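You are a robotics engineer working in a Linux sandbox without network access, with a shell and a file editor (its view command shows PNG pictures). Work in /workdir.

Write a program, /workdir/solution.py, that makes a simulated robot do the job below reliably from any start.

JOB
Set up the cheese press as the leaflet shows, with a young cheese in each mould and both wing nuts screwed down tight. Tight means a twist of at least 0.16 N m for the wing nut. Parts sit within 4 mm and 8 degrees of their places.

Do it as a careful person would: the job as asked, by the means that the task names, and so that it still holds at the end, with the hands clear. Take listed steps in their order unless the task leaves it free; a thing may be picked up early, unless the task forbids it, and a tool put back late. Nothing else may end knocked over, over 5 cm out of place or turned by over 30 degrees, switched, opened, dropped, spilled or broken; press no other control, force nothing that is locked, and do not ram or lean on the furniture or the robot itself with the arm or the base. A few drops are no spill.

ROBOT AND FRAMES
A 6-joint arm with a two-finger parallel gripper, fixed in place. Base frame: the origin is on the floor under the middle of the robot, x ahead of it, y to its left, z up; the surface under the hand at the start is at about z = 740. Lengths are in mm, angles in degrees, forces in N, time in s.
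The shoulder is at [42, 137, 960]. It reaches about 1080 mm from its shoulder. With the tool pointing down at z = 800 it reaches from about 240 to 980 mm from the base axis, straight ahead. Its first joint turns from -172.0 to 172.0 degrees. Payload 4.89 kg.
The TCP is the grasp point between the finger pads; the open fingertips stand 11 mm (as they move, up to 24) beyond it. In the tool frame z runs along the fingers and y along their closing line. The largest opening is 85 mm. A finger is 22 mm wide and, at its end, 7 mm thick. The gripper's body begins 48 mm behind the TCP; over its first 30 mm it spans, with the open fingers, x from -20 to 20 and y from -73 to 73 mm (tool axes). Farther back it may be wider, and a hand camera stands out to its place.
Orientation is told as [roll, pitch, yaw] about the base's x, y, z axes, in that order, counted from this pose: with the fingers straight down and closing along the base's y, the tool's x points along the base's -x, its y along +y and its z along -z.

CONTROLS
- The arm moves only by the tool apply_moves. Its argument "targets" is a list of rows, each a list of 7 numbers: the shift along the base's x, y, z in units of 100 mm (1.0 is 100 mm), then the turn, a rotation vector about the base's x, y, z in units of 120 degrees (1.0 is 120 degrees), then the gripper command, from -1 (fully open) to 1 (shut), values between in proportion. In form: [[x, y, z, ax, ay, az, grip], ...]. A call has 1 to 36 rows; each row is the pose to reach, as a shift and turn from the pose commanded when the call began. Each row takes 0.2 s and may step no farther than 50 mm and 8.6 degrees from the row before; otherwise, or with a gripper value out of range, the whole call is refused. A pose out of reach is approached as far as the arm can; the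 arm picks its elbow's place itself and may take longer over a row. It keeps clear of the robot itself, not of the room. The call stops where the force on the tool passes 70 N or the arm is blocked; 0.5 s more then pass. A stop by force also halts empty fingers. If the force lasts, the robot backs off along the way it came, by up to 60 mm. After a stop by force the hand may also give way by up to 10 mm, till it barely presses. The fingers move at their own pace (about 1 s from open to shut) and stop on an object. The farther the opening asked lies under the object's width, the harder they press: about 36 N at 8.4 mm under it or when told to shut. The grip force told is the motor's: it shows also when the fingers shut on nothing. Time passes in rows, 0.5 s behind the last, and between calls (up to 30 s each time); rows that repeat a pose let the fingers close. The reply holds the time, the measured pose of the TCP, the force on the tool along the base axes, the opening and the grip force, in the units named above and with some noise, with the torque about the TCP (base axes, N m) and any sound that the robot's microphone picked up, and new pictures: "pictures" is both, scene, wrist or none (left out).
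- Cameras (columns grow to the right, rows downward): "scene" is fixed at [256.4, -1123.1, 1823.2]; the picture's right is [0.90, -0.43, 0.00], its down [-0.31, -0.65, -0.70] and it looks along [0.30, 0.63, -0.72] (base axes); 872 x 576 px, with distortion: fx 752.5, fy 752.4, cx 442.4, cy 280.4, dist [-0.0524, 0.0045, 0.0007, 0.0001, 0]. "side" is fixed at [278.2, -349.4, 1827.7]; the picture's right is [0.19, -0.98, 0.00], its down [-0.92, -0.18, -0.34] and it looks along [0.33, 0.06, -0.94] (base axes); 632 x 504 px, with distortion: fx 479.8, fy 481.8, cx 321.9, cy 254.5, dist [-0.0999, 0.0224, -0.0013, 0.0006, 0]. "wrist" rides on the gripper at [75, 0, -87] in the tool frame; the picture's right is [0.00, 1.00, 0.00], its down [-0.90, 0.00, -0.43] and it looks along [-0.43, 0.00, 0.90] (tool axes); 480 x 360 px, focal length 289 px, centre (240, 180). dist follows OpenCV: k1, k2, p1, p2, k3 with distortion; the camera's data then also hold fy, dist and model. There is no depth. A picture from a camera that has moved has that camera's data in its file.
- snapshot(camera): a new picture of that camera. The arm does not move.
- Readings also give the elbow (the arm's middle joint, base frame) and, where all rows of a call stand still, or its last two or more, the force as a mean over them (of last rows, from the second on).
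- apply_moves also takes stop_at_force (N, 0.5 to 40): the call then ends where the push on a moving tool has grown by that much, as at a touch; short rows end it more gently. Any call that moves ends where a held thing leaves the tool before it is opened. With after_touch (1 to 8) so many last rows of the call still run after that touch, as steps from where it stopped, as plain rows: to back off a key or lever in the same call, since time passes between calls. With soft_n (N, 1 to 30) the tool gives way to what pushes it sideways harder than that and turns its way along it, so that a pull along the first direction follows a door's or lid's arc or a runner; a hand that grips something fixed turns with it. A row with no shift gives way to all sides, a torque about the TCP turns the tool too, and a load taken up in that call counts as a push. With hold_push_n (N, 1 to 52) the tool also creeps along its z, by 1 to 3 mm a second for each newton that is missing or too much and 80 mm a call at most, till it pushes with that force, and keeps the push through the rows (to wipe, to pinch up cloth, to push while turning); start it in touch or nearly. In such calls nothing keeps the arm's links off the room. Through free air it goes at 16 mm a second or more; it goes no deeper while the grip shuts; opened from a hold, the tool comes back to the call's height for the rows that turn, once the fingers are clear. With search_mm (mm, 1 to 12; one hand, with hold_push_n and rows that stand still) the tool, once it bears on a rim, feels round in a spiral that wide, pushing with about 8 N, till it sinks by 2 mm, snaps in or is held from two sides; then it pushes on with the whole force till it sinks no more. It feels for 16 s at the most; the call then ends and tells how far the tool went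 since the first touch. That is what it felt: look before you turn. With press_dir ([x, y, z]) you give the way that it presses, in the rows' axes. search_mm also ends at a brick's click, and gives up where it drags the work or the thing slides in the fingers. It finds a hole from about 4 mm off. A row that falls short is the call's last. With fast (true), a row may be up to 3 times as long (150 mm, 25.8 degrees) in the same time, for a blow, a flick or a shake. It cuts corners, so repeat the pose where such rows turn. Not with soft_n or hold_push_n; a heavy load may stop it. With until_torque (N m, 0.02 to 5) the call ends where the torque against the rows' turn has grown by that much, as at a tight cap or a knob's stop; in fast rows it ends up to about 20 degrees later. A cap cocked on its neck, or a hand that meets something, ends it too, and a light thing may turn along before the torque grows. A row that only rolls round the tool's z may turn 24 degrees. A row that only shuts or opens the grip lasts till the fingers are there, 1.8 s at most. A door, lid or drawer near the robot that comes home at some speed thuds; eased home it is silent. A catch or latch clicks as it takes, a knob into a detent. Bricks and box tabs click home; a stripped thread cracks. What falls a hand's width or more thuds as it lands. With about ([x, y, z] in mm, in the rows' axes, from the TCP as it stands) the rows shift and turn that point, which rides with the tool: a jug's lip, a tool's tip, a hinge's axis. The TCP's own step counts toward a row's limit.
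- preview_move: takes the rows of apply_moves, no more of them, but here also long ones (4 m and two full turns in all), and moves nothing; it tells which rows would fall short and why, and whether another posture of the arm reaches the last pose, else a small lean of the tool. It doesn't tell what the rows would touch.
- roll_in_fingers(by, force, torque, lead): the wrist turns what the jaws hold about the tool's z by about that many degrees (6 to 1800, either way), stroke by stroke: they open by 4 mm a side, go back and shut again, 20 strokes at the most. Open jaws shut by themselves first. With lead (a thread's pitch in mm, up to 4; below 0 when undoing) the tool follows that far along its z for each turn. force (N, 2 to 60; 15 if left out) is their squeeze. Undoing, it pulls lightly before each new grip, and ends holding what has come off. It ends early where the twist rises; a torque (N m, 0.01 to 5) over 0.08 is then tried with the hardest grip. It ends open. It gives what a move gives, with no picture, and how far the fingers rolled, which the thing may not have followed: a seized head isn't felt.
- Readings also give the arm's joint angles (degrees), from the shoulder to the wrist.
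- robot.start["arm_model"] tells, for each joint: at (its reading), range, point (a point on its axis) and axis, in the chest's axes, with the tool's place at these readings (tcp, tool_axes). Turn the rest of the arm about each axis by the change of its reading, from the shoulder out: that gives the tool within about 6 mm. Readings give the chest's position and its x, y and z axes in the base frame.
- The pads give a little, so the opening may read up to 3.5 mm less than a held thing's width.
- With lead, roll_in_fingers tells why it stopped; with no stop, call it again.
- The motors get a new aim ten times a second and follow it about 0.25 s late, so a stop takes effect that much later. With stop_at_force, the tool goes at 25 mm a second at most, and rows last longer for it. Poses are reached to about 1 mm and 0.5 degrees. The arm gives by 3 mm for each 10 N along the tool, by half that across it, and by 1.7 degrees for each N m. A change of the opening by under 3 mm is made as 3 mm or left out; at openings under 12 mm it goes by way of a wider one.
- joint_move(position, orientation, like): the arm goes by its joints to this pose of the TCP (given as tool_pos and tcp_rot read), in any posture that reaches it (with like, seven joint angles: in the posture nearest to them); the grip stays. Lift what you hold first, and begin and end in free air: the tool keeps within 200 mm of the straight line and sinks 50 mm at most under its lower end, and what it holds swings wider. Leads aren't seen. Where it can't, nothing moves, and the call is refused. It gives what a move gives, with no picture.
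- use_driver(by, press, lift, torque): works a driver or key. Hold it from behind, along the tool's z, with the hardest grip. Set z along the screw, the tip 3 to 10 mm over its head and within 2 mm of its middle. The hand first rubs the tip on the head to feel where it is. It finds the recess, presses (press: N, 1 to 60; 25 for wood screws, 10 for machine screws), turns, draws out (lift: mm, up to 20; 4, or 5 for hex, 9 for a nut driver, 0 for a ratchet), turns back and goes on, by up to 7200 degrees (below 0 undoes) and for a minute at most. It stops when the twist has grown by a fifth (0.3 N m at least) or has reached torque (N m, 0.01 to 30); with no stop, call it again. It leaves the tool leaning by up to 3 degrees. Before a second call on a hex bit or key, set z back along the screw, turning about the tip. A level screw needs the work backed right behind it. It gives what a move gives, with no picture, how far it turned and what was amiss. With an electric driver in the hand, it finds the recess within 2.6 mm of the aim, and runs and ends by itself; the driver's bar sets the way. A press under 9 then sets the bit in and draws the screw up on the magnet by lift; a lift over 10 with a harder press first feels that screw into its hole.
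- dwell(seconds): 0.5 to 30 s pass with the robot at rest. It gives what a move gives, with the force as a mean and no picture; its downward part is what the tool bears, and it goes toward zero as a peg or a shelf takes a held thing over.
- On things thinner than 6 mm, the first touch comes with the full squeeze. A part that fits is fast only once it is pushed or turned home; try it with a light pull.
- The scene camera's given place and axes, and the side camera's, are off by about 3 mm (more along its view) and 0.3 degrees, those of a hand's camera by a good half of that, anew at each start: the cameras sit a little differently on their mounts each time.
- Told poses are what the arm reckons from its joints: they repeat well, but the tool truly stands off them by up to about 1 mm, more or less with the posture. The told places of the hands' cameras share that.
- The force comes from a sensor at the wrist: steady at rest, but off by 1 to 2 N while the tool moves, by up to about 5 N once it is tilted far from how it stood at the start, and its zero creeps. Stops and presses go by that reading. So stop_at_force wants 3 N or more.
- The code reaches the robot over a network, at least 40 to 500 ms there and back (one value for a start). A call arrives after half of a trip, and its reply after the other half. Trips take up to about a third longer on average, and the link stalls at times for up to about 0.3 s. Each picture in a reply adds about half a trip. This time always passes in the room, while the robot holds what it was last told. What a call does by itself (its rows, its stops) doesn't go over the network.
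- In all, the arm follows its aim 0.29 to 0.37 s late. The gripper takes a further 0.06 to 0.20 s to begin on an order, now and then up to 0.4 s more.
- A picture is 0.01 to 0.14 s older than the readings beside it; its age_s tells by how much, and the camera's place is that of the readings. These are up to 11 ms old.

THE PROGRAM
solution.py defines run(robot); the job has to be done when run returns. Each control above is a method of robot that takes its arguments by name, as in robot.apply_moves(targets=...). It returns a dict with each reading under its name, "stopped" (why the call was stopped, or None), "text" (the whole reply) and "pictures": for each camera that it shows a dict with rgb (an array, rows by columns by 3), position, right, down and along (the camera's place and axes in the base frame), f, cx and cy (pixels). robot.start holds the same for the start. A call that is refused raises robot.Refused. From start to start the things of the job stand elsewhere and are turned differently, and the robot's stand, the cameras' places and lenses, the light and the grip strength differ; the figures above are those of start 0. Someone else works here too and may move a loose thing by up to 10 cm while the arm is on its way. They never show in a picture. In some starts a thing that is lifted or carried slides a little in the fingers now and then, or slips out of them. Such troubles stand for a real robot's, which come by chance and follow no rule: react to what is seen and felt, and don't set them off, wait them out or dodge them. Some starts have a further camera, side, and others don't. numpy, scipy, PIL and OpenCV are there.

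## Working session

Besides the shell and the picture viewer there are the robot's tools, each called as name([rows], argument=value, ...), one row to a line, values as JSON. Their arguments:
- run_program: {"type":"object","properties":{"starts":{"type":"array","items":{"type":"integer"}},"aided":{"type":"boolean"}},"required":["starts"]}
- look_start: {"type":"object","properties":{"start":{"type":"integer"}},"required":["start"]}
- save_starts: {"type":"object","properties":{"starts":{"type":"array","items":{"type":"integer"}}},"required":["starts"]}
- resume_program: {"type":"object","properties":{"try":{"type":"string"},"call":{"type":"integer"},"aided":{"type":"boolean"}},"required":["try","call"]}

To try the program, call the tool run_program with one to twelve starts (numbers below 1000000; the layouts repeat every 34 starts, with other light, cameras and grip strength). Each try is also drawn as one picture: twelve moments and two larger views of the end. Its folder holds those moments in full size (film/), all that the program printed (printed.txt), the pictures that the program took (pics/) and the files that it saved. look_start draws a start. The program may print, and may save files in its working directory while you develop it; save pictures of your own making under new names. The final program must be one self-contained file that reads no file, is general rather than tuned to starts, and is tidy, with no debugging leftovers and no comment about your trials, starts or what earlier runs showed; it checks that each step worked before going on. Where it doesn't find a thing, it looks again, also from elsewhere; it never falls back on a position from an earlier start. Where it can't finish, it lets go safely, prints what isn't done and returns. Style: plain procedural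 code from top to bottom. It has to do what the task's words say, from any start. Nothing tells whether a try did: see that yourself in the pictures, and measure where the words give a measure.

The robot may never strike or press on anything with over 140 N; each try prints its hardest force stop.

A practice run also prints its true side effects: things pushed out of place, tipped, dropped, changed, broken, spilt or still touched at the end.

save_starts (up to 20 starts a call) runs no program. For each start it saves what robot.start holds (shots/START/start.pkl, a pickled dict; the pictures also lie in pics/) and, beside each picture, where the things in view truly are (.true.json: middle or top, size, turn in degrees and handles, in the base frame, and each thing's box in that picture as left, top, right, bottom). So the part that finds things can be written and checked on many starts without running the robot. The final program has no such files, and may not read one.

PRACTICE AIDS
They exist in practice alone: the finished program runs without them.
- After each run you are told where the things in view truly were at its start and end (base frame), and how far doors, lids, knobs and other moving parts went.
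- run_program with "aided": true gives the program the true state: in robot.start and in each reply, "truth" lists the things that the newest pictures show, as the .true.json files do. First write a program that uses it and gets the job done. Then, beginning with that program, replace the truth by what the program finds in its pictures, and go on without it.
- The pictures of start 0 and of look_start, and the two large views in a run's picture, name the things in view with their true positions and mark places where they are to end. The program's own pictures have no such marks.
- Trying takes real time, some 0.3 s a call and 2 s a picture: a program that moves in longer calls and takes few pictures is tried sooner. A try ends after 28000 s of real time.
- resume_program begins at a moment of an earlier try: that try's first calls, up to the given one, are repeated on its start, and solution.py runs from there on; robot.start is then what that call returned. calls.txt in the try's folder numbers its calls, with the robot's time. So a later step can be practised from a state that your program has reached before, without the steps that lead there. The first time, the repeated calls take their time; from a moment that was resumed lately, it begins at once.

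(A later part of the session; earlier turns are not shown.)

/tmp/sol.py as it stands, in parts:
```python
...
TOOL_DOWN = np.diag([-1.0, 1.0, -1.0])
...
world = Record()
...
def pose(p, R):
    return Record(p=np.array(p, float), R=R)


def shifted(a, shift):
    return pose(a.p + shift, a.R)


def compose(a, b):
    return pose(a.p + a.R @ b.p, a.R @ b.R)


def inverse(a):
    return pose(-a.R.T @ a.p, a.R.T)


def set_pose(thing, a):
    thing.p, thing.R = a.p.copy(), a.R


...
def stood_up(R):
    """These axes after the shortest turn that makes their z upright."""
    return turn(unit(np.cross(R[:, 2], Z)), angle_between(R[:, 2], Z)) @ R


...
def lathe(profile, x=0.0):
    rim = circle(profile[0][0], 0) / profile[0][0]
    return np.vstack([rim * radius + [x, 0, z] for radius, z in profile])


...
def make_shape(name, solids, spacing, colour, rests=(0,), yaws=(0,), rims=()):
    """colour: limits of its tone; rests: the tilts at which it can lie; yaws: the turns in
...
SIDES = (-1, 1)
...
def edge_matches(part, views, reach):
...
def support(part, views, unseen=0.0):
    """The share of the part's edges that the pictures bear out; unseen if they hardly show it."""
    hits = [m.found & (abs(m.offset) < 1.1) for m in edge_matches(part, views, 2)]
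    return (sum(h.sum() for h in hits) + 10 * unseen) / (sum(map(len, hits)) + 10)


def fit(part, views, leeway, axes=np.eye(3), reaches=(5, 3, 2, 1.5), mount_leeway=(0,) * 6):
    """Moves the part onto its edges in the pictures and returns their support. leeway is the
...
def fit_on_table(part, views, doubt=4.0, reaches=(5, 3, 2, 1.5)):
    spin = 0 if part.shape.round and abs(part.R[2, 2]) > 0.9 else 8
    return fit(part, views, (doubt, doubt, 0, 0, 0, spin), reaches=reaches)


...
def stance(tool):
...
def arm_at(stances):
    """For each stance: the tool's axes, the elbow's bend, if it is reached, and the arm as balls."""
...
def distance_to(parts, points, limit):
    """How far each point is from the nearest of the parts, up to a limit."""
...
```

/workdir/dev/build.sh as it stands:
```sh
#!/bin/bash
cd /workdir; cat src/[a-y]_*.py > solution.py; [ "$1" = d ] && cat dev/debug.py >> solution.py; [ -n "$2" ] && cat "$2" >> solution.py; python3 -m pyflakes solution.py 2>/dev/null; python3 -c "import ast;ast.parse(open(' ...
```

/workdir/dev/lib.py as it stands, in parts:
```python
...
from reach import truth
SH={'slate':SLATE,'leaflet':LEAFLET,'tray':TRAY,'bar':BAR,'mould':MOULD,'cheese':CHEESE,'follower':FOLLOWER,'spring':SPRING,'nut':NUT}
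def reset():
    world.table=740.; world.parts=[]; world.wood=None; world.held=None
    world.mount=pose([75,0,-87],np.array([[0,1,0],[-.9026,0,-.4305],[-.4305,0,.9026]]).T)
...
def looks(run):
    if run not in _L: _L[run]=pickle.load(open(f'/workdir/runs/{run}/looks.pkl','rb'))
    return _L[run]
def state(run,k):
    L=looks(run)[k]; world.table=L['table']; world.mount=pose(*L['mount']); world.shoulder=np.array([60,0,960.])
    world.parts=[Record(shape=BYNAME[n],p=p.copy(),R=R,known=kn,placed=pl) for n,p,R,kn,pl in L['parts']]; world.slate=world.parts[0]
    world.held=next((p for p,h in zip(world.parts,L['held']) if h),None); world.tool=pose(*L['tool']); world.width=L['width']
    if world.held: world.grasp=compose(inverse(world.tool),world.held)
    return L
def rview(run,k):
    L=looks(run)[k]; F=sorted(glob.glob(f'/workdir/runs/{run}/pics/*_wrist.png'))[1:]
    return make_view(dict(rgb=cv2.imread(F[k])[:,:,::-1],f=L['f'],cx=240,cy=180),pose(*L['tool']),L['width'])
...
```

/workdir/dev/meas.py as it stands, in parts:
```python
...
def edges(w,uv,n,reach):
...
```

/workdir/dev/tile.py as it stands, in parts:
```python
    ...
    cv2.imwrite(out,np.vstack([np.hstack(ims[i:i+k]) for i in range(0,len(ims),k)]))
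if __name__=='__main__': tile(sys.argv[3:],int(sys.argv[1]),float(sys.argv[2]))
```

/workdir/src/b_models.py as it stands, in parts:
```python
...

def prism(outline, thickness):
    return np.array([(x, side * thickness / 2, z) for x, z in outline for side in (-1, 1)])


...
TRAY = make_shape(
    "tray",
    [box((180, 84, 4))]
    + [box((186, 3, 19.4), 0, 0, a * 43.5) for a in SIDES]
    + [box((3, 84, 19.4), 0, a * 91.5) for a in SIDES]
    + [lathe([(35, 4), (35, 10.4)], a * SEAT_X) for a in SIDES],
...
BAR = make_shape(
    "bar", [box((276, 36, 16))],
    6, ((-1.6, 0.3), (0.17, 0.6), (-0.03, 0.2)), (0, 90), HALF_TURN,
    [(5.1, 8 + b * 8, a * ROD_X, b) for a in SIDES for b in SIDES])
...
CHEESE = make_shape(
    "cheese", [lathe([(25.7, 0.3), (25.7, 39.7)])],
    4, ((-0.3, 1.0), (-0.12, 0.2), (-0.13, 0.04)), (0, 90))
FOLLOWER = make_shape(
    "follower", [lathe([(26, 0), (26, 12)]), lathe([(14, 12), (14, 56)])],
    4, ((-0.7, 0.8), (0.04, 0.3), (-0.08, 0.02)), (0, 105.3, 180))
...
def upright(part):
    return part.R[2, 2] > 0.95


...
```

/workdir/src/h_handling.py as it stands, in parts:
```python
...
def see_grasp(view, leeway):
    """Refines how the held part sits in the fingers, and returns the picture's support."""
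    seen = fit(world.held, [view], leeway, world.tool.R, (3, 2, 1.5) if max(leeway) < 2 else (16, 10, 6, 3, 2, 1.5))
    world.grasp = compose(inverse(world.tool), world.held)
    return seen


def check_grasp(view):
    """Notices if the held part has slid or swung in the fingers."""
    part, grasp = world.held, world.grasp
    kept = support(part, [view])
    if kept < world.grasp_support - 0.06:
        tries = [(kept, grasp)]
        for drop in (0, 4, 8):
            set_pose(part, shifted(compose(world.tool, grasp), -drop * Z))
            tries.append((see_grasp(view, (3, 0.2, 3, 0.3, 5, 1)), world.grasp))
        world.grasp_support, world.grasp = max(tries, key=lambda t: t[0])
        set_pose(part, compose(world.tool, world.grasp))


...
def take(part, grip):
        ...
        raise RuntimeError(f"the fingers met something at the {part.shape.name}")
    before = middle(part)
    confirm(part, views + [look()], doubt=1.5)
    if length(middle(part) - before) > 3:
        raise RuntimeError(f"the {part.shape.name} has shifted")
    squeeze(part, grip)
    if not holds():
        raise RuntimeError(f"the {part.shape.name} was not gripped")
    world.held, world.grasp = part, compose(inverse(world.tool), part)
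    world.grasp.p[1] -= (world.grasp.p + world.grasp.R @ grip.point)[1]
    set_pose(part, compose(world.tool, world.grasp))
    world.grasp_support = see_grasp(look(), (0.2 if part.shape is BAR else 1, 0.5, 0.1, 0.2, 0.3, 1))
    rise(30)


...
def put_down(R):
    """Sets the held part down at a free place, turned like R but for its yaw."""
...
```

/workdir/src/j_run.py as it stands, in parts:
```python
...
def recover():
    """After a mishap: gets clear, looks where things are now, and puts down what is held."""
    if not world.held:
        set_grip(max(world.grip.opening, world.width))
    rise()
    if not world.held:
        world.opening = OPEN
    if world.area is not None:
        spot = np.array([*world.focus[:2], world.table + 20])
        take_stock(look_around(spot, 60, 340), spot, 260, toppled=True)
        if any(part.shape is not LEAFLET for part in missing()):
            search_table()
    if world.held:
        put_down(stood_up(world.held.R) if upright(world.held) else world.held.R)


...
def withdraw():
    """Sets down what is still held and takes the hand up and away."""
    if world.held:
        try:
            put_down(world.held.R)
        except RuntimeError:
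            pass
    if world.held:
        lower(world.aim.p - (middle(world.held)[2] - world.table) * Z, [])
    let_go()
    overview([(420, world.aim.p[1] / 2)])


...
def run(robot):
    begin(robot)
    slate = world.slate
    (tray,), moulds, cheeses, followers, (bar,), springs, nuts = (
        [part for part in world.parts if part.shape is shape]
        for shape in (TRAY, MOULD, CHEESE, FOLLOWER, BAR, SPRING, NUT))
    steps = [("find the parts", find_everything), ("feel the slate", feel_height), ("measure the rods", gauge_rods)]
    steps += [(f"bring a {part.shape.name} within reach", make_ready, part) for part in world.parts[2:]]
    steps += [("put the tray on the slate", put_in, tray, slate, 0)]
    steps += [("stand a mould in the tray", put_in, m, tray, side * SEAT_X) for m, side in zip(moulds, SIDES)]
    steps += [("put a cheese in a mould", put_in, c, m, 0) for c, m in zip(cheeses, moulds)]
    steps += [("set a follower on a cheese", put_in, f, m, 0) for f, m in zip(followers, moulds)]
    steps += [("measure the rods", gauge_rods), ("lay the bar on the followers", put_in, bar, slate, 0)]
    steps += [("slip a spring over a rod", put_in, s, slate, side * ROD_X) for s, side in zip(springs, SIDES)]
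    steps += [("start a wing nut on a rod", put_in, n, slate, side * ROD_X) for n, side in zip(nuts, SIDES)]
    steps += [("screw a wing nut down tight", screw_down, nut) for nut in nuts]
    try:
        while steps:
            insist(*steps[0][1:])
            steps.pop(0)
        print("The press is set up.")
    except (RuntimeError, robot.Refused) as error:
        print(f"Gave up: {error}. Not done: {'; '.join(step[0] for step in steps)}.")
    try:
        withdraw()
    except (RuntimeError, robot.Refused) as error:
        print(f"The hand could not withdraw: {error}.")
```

View /workdir/dev/v.png

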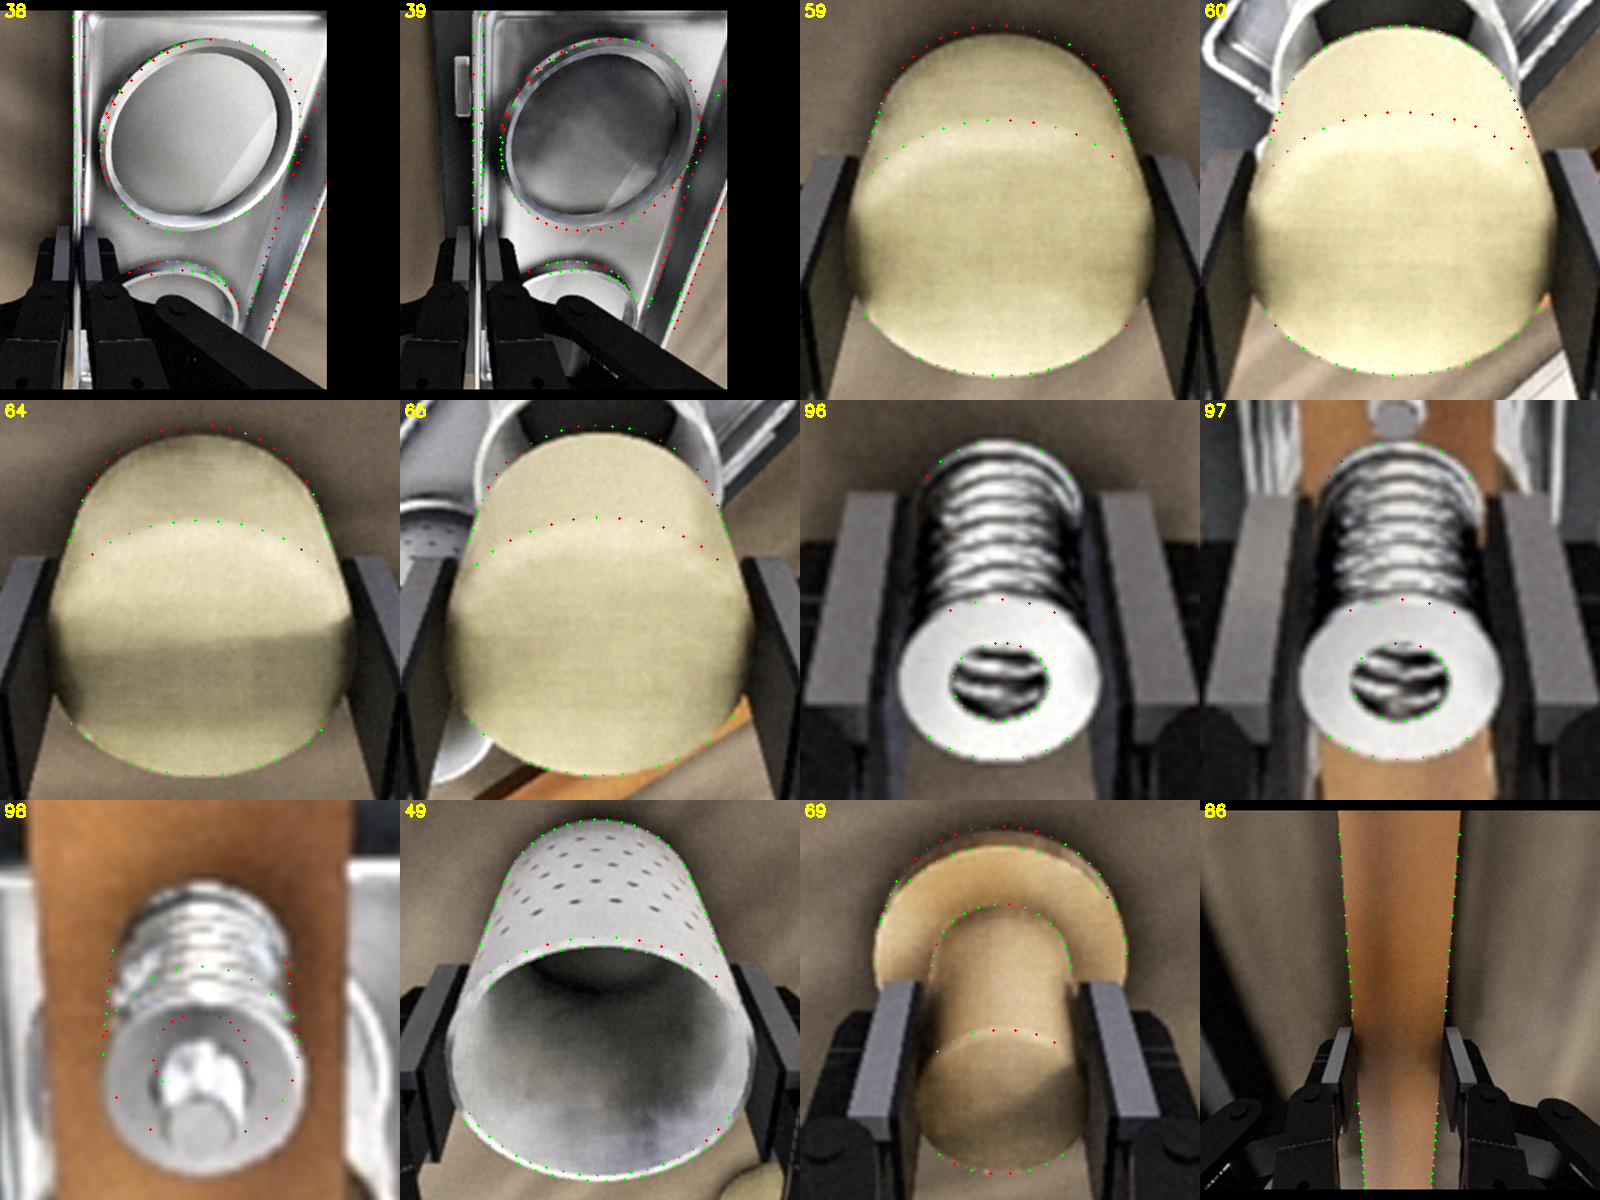

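```bash
cd /workdir/dev && cat > t11.py <<'E'
from lib import *
# recalibrate offline, then compare cheese / follower / spring shape variants on hover + close views
def calib(run):
    reset(); state(run,9); L=looks(run); ks=[k for k in range(8,14)]; world.table=740.
    world.mount=pose(*L[0]['mount']); V=[rview(run,k) for k in ks]; s=world.slate; s.p[2]=740; s.R=stood_up(s.R)
    for p in world.parts[1:]: p.p[2]=740-(p.shape.corners@p.R[2]).min()
    fit_on_table(s,V); sc=fit(s,V,(2,2,0,.15,.15,1),mount_leeway=(1.5,1.5,1.5,.3,.3,.3)); return world.mount,sc,s
def fillet(r,h,c,lo=True,hi=True,z=0):
    A=np.radians([0,30,60,90]); P=[]
    P+=[(r-c+c*np.sin(a),z+c-c*np.cos(a)) for a in A] if lo and c else [(r,z)]
    P+=[(r-c+c*np.cos(a),z+h-c+c*np.sin(a)) for a in A] if hi and c else [(r,z+h)]
    return lathe(P)
def rms(p,V):
    o=np.concatenate([m.offset[m.found] for m in edge_matches(p,V,2)]); return np.sqrt(np.mean(np.minimum(o**2,1.5)))
if __name__=='__main__':
  for run in('010_start10','010_start33'):
    m,sc,s=calib(run); print(run,m.p,sc,s.p); L=looks(run)
    for name,variants in(('cheese',{(r,c):[fillet(r,40,c)] for r in(25.7,26) for c in(0,2,3,4,5,6)}),('follower',{(c,d):[fillet(26,12,c),fillet(14,44,d,lo=False,z=12)] for c in(0,1,2,3) for d in(0,1,2,3)})):
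        ks=[k for k,l in enumerate(L) if any(h and p[0]==name for p,h in zip(l['parts'],l['held'])) and not any(L[k-1]['held'])]
        R={}
        for k in ks:
            state(run,k); world.mount=m; p=world.held; world.held=None; world.table=740; p.p[2]=740; p.R=np.eye(3); V=[rview(run,j) for j in(k-2,k-1,k)]; p0=p.p.copy(); sh=p.shape
            for key,sol_ in variants.items():
                p.shape=make_shape(name,sol_,4,sh.colour); p.p=p0.copy(); sc=fit_on_table(p,V); R.setdefault(key,[]).append((sc,rms(p,V)))
        print(name,{k:np.mean(v,0).round(2).tolist() for k,v in R.items()})
E
python3 t11.py
```

```text
010_start10 [ 75.02  -1.07 -89.56] 0.8584303417198648 [670.68 304.74 740.  ]
cheese {(25.7, 0): [0.52, 0.84], (25.7, 2): [0.73, 0.66], (25.7, 3): [0.93, 0.4], (25.7, 4): [0.8, 0.62], (25.7, 5): [0.65, 0.58], (25.7, 6): [0.61, 0.53], (26, 0): [0.42, 0.79], (26, 2): [0.62, 0.6], (26, 3): [0.88, 0.65], (26, 4): [0.93, 0.33], (26, 5): [0.76, 0.63], (26, 6): [0.65, 0.59]}
follower {(0, 0): [0.83, 0.6], (0, 1): [0.85, 0.59], (0, 2): [0.82, 0.65], (0, 3): [0.77, 0.64], (1, 0): [0.85, 0.57], (1, 1): [0.88, 0.52], (1, 2): [0.82, 0.6], (1, 3): [0.79, 0.6], (2, 0): [0.82, 0.6], (2, 1): [0.84, 0.58], (2, 2): [0.77, 0.66], (2, 3): [0.73, 0.65], (3, 0): [0.79, 0.62], (3, 1): [0.79, 0.65], (3, 2): [0.74, 0.69], (3, 3): [0.69, 0.68]}
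010_start33 [ 75.45  -0.86 -88.04] 0.9071079353140278 [722.45 249.44 740.  ]
cheese {(25.7, 0): [0.55, 0.87], (25.7, 2): [0.77, 0.7], (25.7, 3): [0.94, 0.45], (25.7, 4): [0.85, 0.6], (25.7, 5): [0.78, 0.66], (25.7, 6): [0.59, 0.64], (26, 0): [0.41, 0.95], (26, 2): [0.6, 0.83], (26, 3): [0.76, 0.77], (26, 4): [0.93, 0.42], (26, 5): [0.76, 0.63], (26, 6): [0.7, 0.73]}
follower {(0, 0): [0.87, 0.54], (0, 1): [0.86, 0.57], (0, 2): [0.82, 0.6], (0, 3): [0.8, 0.61], (1, 0): [0.91, 0.48], (1, 1): [0.9, 0.49], (1, 2): [0.85, 0.55], (1, 3): [0.85, 0.54], (2, 0): [0.9, 0.48], (2, 1): [0.87, 0.54], (2, 2): [0.83, 0.57], (2, 3): [0.81, 0.57], (3, 0): [0.88, 0.53], (3, 1): [0.83, 0.61], (3, 2): [0.81, 0.62], (3, 3): [0.76, 0.64]}
```

```bash
cd /workdir && python3 - <<'E'
def sub(f,a,b,n=1):
    s=open(f).read(); assert a in s,(f,a); open(f,'w').write(s.replace(a,b,n))
f='src/b_models.py'
sub(f,'''def prism(''','''def rounded(radius, bottom, top, fillet):
    """An upright cylinder with rounded edges."""
    arc = [(radius - fillet * (1 - np.sin(a)), fillet * (1 - np.cos(a))) for a in np.radians([0, 30, 60, 90])]
    return lathe([(r, bottom + z) for r, z in arc] + [(r, top - z) for r, z in arc])


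def prism(''')
sub(f,'lathe([(25.7, 0.3), (25.7, 39.7)])','rounded(25.9, 0, 40, 3.5)')
sub(f,'[lathe([(26, 0), (26, 12)]), lathe([(14, 12), (14, 56)])]','[rounded(26, 0, 12, 1.2), rounded(14, 6, 56, 0.8)]')
f='src/h_handling.py'
sub(f,'''    part, grasp = world.held, world.grasp
    kept = support(part, [view])
    if kept < world.grasp_support - 0.06:
        tries = [(kept, grasp)]
        for drop in (0, 4, 8):
            set_pose(part, shifted(compose(world.tool, grasp), -drop * Z))
            tries.append((see_grasp(view, (3, 0.2, 3, 0.3, 5, 1)), world.grasp))
''','''    part, grasp = world.held, world.grasp
    sag = 1.0 if part.shape is TRAY else 0.1
    tries = [(see_grasp(view, (0.1, 0.1, 0.1, sag, 0.3, 0.2)), world.grasp)]
    if tries[0][0] < world.grasp_support - 0.08:
        for drop in (0, 4, 8):
            set_pose(part, shifted(compose(world.tool, grasp), -drop * Z))
            tries.append((see_grasp(view, (3, 0.2, 3, sag, 5, 0.5)) - 0.03, world.grasp))
''')
sub(f,'''    world.held, world.grasp = part, compose(inverse(world.tool), part)
''','''    world.held, world.grasp = part, compose(inverse(world.tool), part)
    world.rest = stood_up(part.R) if upright(part) else part.R
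''')
sub(f,'(0.2 if part.shape is BAR else 1, 0.5, 0.1, 0.2, 0.3, 1)','(0.2 if part.shape is BAR else 1, 0.5, 0.1, 0.3, 0.3, 1)')
f='src/j_run.py'
sub(f,'put_down(stood_up(world.held.R) if upright(world.held) else world.held.R)','put_down(world.rest)')
sub(f,'put_down(world.held.R)','put_down(world.rest)')
sub(f,'''    steps += [(f"bring a {part.shape.name} within reach", make_ready, part) for part in world.parts[2:]]
''','''    steps += [("bring the parts within reach", make_ready, part) for part in world.parts[2:]]
''')
sub(f,"""{'; '.join(step[0] for step in steps)}""","""{'; '.join(dict.fromkeys(step[0] for step in steps))}""")
E
dev/build.sh d; grep -n 'met something' -B8 runs/010_start0/log.txt runs/010_start2/log.txt runs/010_start33/log.txt| cut -c1-220 | grep -v LOOK | head -40
```

```text
1395 solution.py
runs/010_start0/log.txt-87-take wing nut tilt0 c0 cpu 12
runs/010_start0/log.txt-88-    57 t114.1 n18 [512.0, -374.8, 830.9] [-0.1, 0.2, -52.6] F [0.1, 0.4, 0.0] T 0.0 w 56.5 0.1 
runs/010_start0/log.txt-90-  fit wing nut v1 [4.0, 4.0, 0.2, 0, 0, 8] s=0.70 moved [4.9, -5.2, -11.5] [0.0, -0.0, 13.2] at [504.1, -367.5, 735.4] err [3.8, -3.7, -13.6] tilt 90.0/90 dyaw 2.5
runs/010_start0/log.txt-91-    59 t115.9 n5 [518.1, -378.9, 799.9] [0.0, 0.2, -39.5] F [-0.3, 0.0, 0.0] T 0.0 w 56.5 0.1 
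runs/010_start0/log.txt-92-    60 t119.0 n13 stop_=5 [517.6, -378.9, 760.7] [0.0, 0.1, -39.6] F [0.5, 0.5, 1.4] T 0.01 w 56.5 0.1 stopped in row 12: the force on the tool changed by as much as was asked; the commanded po
runs/010_start0/log.txt-93-  lower short 6.0
runs/010_start0/log.txt:94:!! take the fingers met something at the wing nut
--
runs/010_start2/log.txt-105-  fit mould v3 [4.0, 4.0, 0.2, 0, 0, 0] s=0.63 moved [-1.5, 5.0, -0.0] [0.0, 0.0, 0.0] at [613.4, -38.5, 742.9] err [-0.6, 4.5, 2.9] tilt 0.0/0
runs/010_start2/log.txt-106-take wing nut tilt30 c12 cpu 13
runs/010_start2/log.txt-107-    67 t126.9 n16 [577.8, 358.7, 834.6] [0.0, -29.8, 27.0] F [-0.4, 0.1, 1.1] T -0.06 w 56.4 0.0 
runs/010_start2/log.txt-109-  fit wing nut v1 [4.0, 4.0, 0.2, 0, 0, 8] s=0.51 moved [10.9, 6.0, -13.8] [-0.0, -0.0, 0.9] at [608.3, 375.2, 734.1] err [13.3, 6.9, -14.9] tilt 90.0/90 dyaw 13.2
runs/010_start2/log.txt-110-    69 t128.3 n3 [589.0, 365.0, 800.8] [0.0, -29.9, 28.1] F [-0.3, 0.4, 1.0] T -0.08 w 56.4 0.0 
runs/010_start2/log.txt-111-    70 t131.3 n13 stop_=5 [589.1, 364.6, 763.4] [0.0, -29.8, 28.1] F [-0.1, 0.4, 3.0] T -0.06 w 56.4 0.4 stopped in row 12: the force on the tool changed by as much as was asked; the commanded
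runs/010_start2/log.txt-112-  lower short 7.6
runs/010_start2/log.txt:113:!! take the fingers met something at the wing nut
--
runs/010_start33/log.txt-47-  gauge_rods mount [75.42, -0.9, -86.48] [-19.93, -19.9, 88.43] table 741.4 wall 1139
runs/010_start33/log.txt-48-take wing nut tilt30 c12 cpu 12
runs/010_start33/log.txt-49-    31 t74.1 n13 [844.7, 468.8, 833.2] [-0.3, -30.0, -51.9] F [-1.8, -0.1, 1.3] T 0.15 w 56.4 0.1 
runs/010_start33/log.txt-51-  fit wing nut v1 [4.0, 4.0, 0.2, 0, 0, 8] s=0.81 moved [2.3, -0.6, -3.7] [0.0, 0.0, 0.7] at [861.0, 450.4, 747.4] err [0.9, -1.8, -1.6] tilt 90.0/90 dyaw -0.2
runs/010_start33/log.txt-52-    33 t76.0 n3 [846.3, 467.4, 809.7] [-0.2, -30.0, -51.4] F [-0.5, -0.1, 1.5] T 0.06 w 56.4 0.1 
runs/010_start33/log.txt-53-    34 t79.6 n13 stop_=5 [850.3, 469.3, 779.1] [1.0, -30.2, -52.0] F [-1.4, -0.2, 1.2] T 0.11 w 56.4 0.1 the forearm leant on something, up to 59 N | hardest press of base, trunk or arm so far
runs/010_start33/log.txt-54-  lower short 14.7
runs/010_start33/log.txt:55:!! take the fingers met something at the wing nut
```

```bash
cd /workdir/dev && sed -n 53p ../runs/010_start33/log.txt; cat > t12.py <<'E'
from lib import *
reset(); state('010_start33',14); s=world.slate; s.p=np.array([722.6,249.6,740.]); 
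for p,rot in(([846.3,467.4,809.7],[-0.2,-30.0,-51.4]),([850.3,469.3,779.1],[1.0,-30.2,-52.0])):
    t=pose(p,Rotation.from_euler('xyz',rot,degrees=True).as_matrix()@TOOL_DOWN); st=stance(t); a=arm_at(st[None]); d=distance_to([s],a.balls[0],200)-a.radii
    print(np.degrees(st[3:]),a.bend,d.round(),a.balls[0,[0,17,18,19,20,21,24,25,30]].round())
print([s.p+s.R@[k*116,0,188] for k in SIDES],s.R)
E
python3 t12.py; ls ../runs/010_start33/film; sed -n 30,36p ../runs/010_start33/calls.txt
```

```text
    34 t79.6 n13 stop_=5 [850.3, 469.3, 779.1] [1.0, -30.2, -52.0] F [-1.4, -0.2, 1.2] T 0.11 w 56.4 0.1 the forearm leant on something, up to 59 N | hardest press of base, trunk or arm so far: 58 N
[ -4.8  119.65  80.02] [24.13] [140. 140. 140. 159. 159. 159. 159. 159. 159. 159. 136. 115.  99.  82.  65.  53.  49.  46.  41.  43.  57.  71.  86. 101. 121. 158. 158. 154. 141. 132. 125. 158. 158. 158. 148. 137. 132. 126.] [[ 403.  226. 1072.]
 [ 728.  391. 1015.]
 [ 758.  385. 1011.]
 [ 747.  406. 1011.]
 [ 735.  426. 1011.]
 [ 723.  446. 1011.]
 [ 689.  507. 1011.]
 [ 780.  567. 1020.]
 [ 676.  508. 1010.]]
[ -5.87 119.69  80.  ] [24.61] [140. 140. 140. 159. 159. 159. 159. 159. 159. 147. 124. 101.  79.  61.  44.  26.  18.  14.  16.  21.  34.  49.  68.  88. 108. 158. 156. 141. 128. 119. 111. 158. 158. 149. 144. 138. 133. 128.] [[ 407.  228. 1056.]
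 [ 729.  391.  983.]
 [ 759.  386.  978.]
 [ 747.  406.  978.]
 [ 736.  426.  978.]
 [ 724.  446.  978.]
 [ 689.  507.  978.]
 [ 781.  568.  989.]
 [ 677.  508.  977.]]
[array([722.92, 133.73, 928.08]), array([723.08, 365.73, 927.92])] [[ 0. -1.  0.]
 [ 1.  0.  0.]
 [-0.  0.  1.]]
00_0s.png
01_36s.png
02_65s.png
03_93s.png
04_124s.png
05_156s.png
06_215s.png
07_275s.png
08_343s.png
09_431s.png
10_542s.png
11_665s.png
30 69.8 s snapshot
31 74.1 s apply_moves
32 74.3 s snapshot
33 76.0 s apply_moves
34 79.6 s apply_moves
35 80.9 s apply_moves
36 82.9 s apply_moves
```

View /workdir/runs/010_start33/film.png

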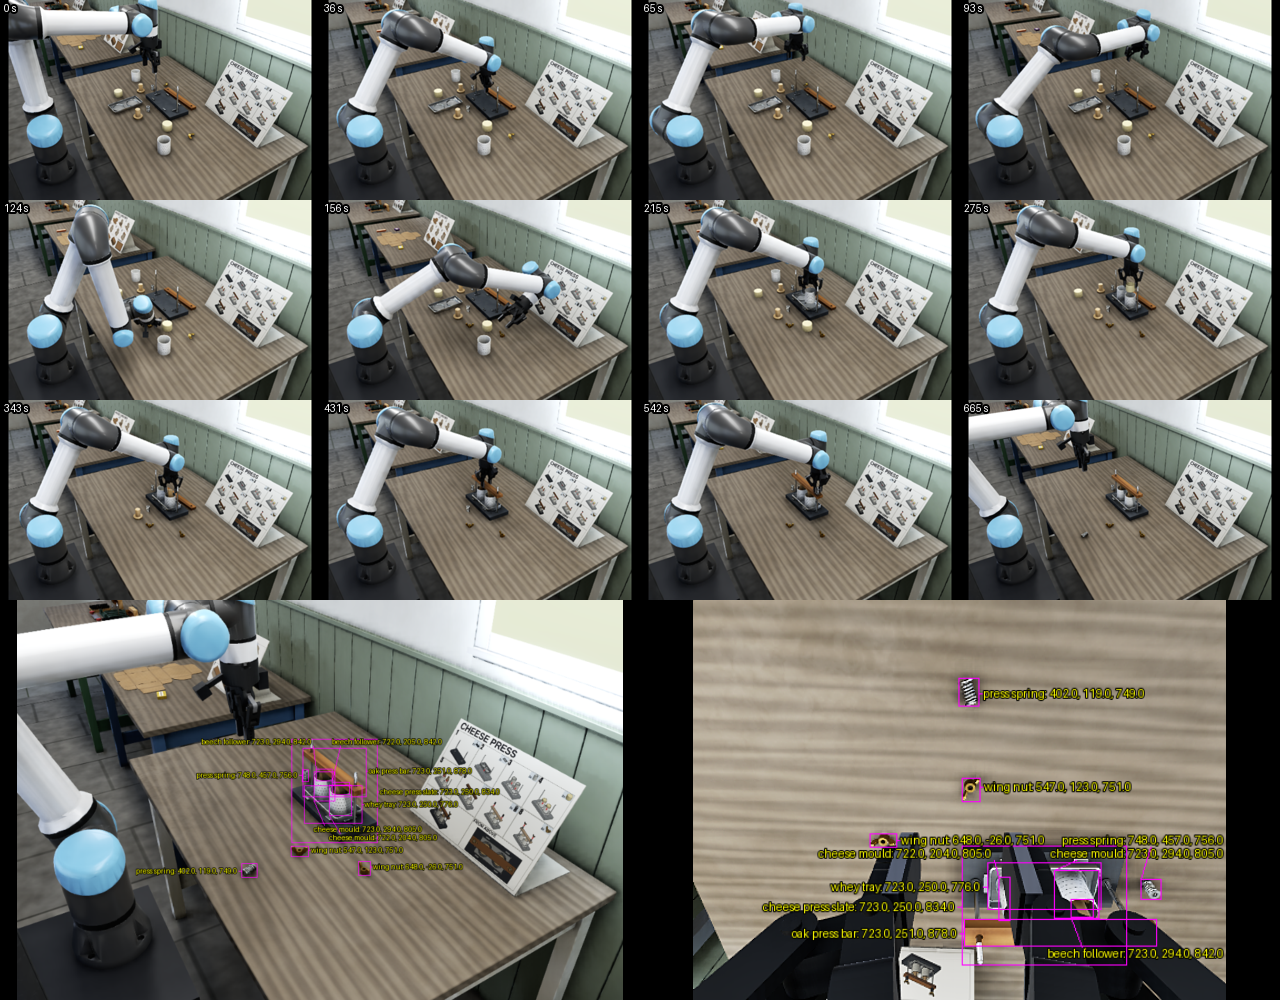

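```bash
cd /workdir; ls; ls src dev runs; wc -l src/*
```

```text
dev
pics
runs
shots
solution.py
src
start0
dev:
base.py
build.sh
c0.pkl
chk.py
col.py
colours.pkl
debug.py
e1.py
e2.py
e3.py
e4.py
e5.py
e6.py
e7.py
fit1.pkl
fit13.pkl
fit17.pkl
fit18.pkl
fit2.pkl
fit20.pkl
fit22.pkl
fit28.pkl
fit30.pkl
fit4.pkl
fit8.pkl
fit9.pkl
lib.py
m0.png
m12.png
m18.png
m24.png
m30.png
m6.png
meas.py
meas2.py
mock.py
mont.py
ortho.py
reach.py
summ.py
t1.py
t10.py
t11.py
t12.py
t2.py
t3.py
t4.py
t5.py
t6.py
t7.py
t8.py
t9.py
tile.py
v.png
v2.png

runs:
003_start0
004_start0
005_start0
006_start0
007_start0
008_start0
009_start1
009_start13
009_start17
009_start18
009_start2
009_start20
009_start22
009_start28
009_start30
009_start4
009_start8
009_start9
010_start0
010_start10
010_start14
010_start2
010_start24
010_start33

src:
a_head.py
b_models.py
c_vision.py
d_arm.py
e_grips.py
f_moves.py
g_stock.py
h_handling.py
i_press.py
j_run.py
   79 src/a_head.py
  150 src/b_models.py
  253 src/c_vision.py
  129 src/d_arm.py
  113 src/e_grips.py
  118 src/f_moves.py
  109 src/g_stock.py
  118 src/h_handling.py
  173 src/i_press.py
   88 src/j_run.py
 1330 total
```

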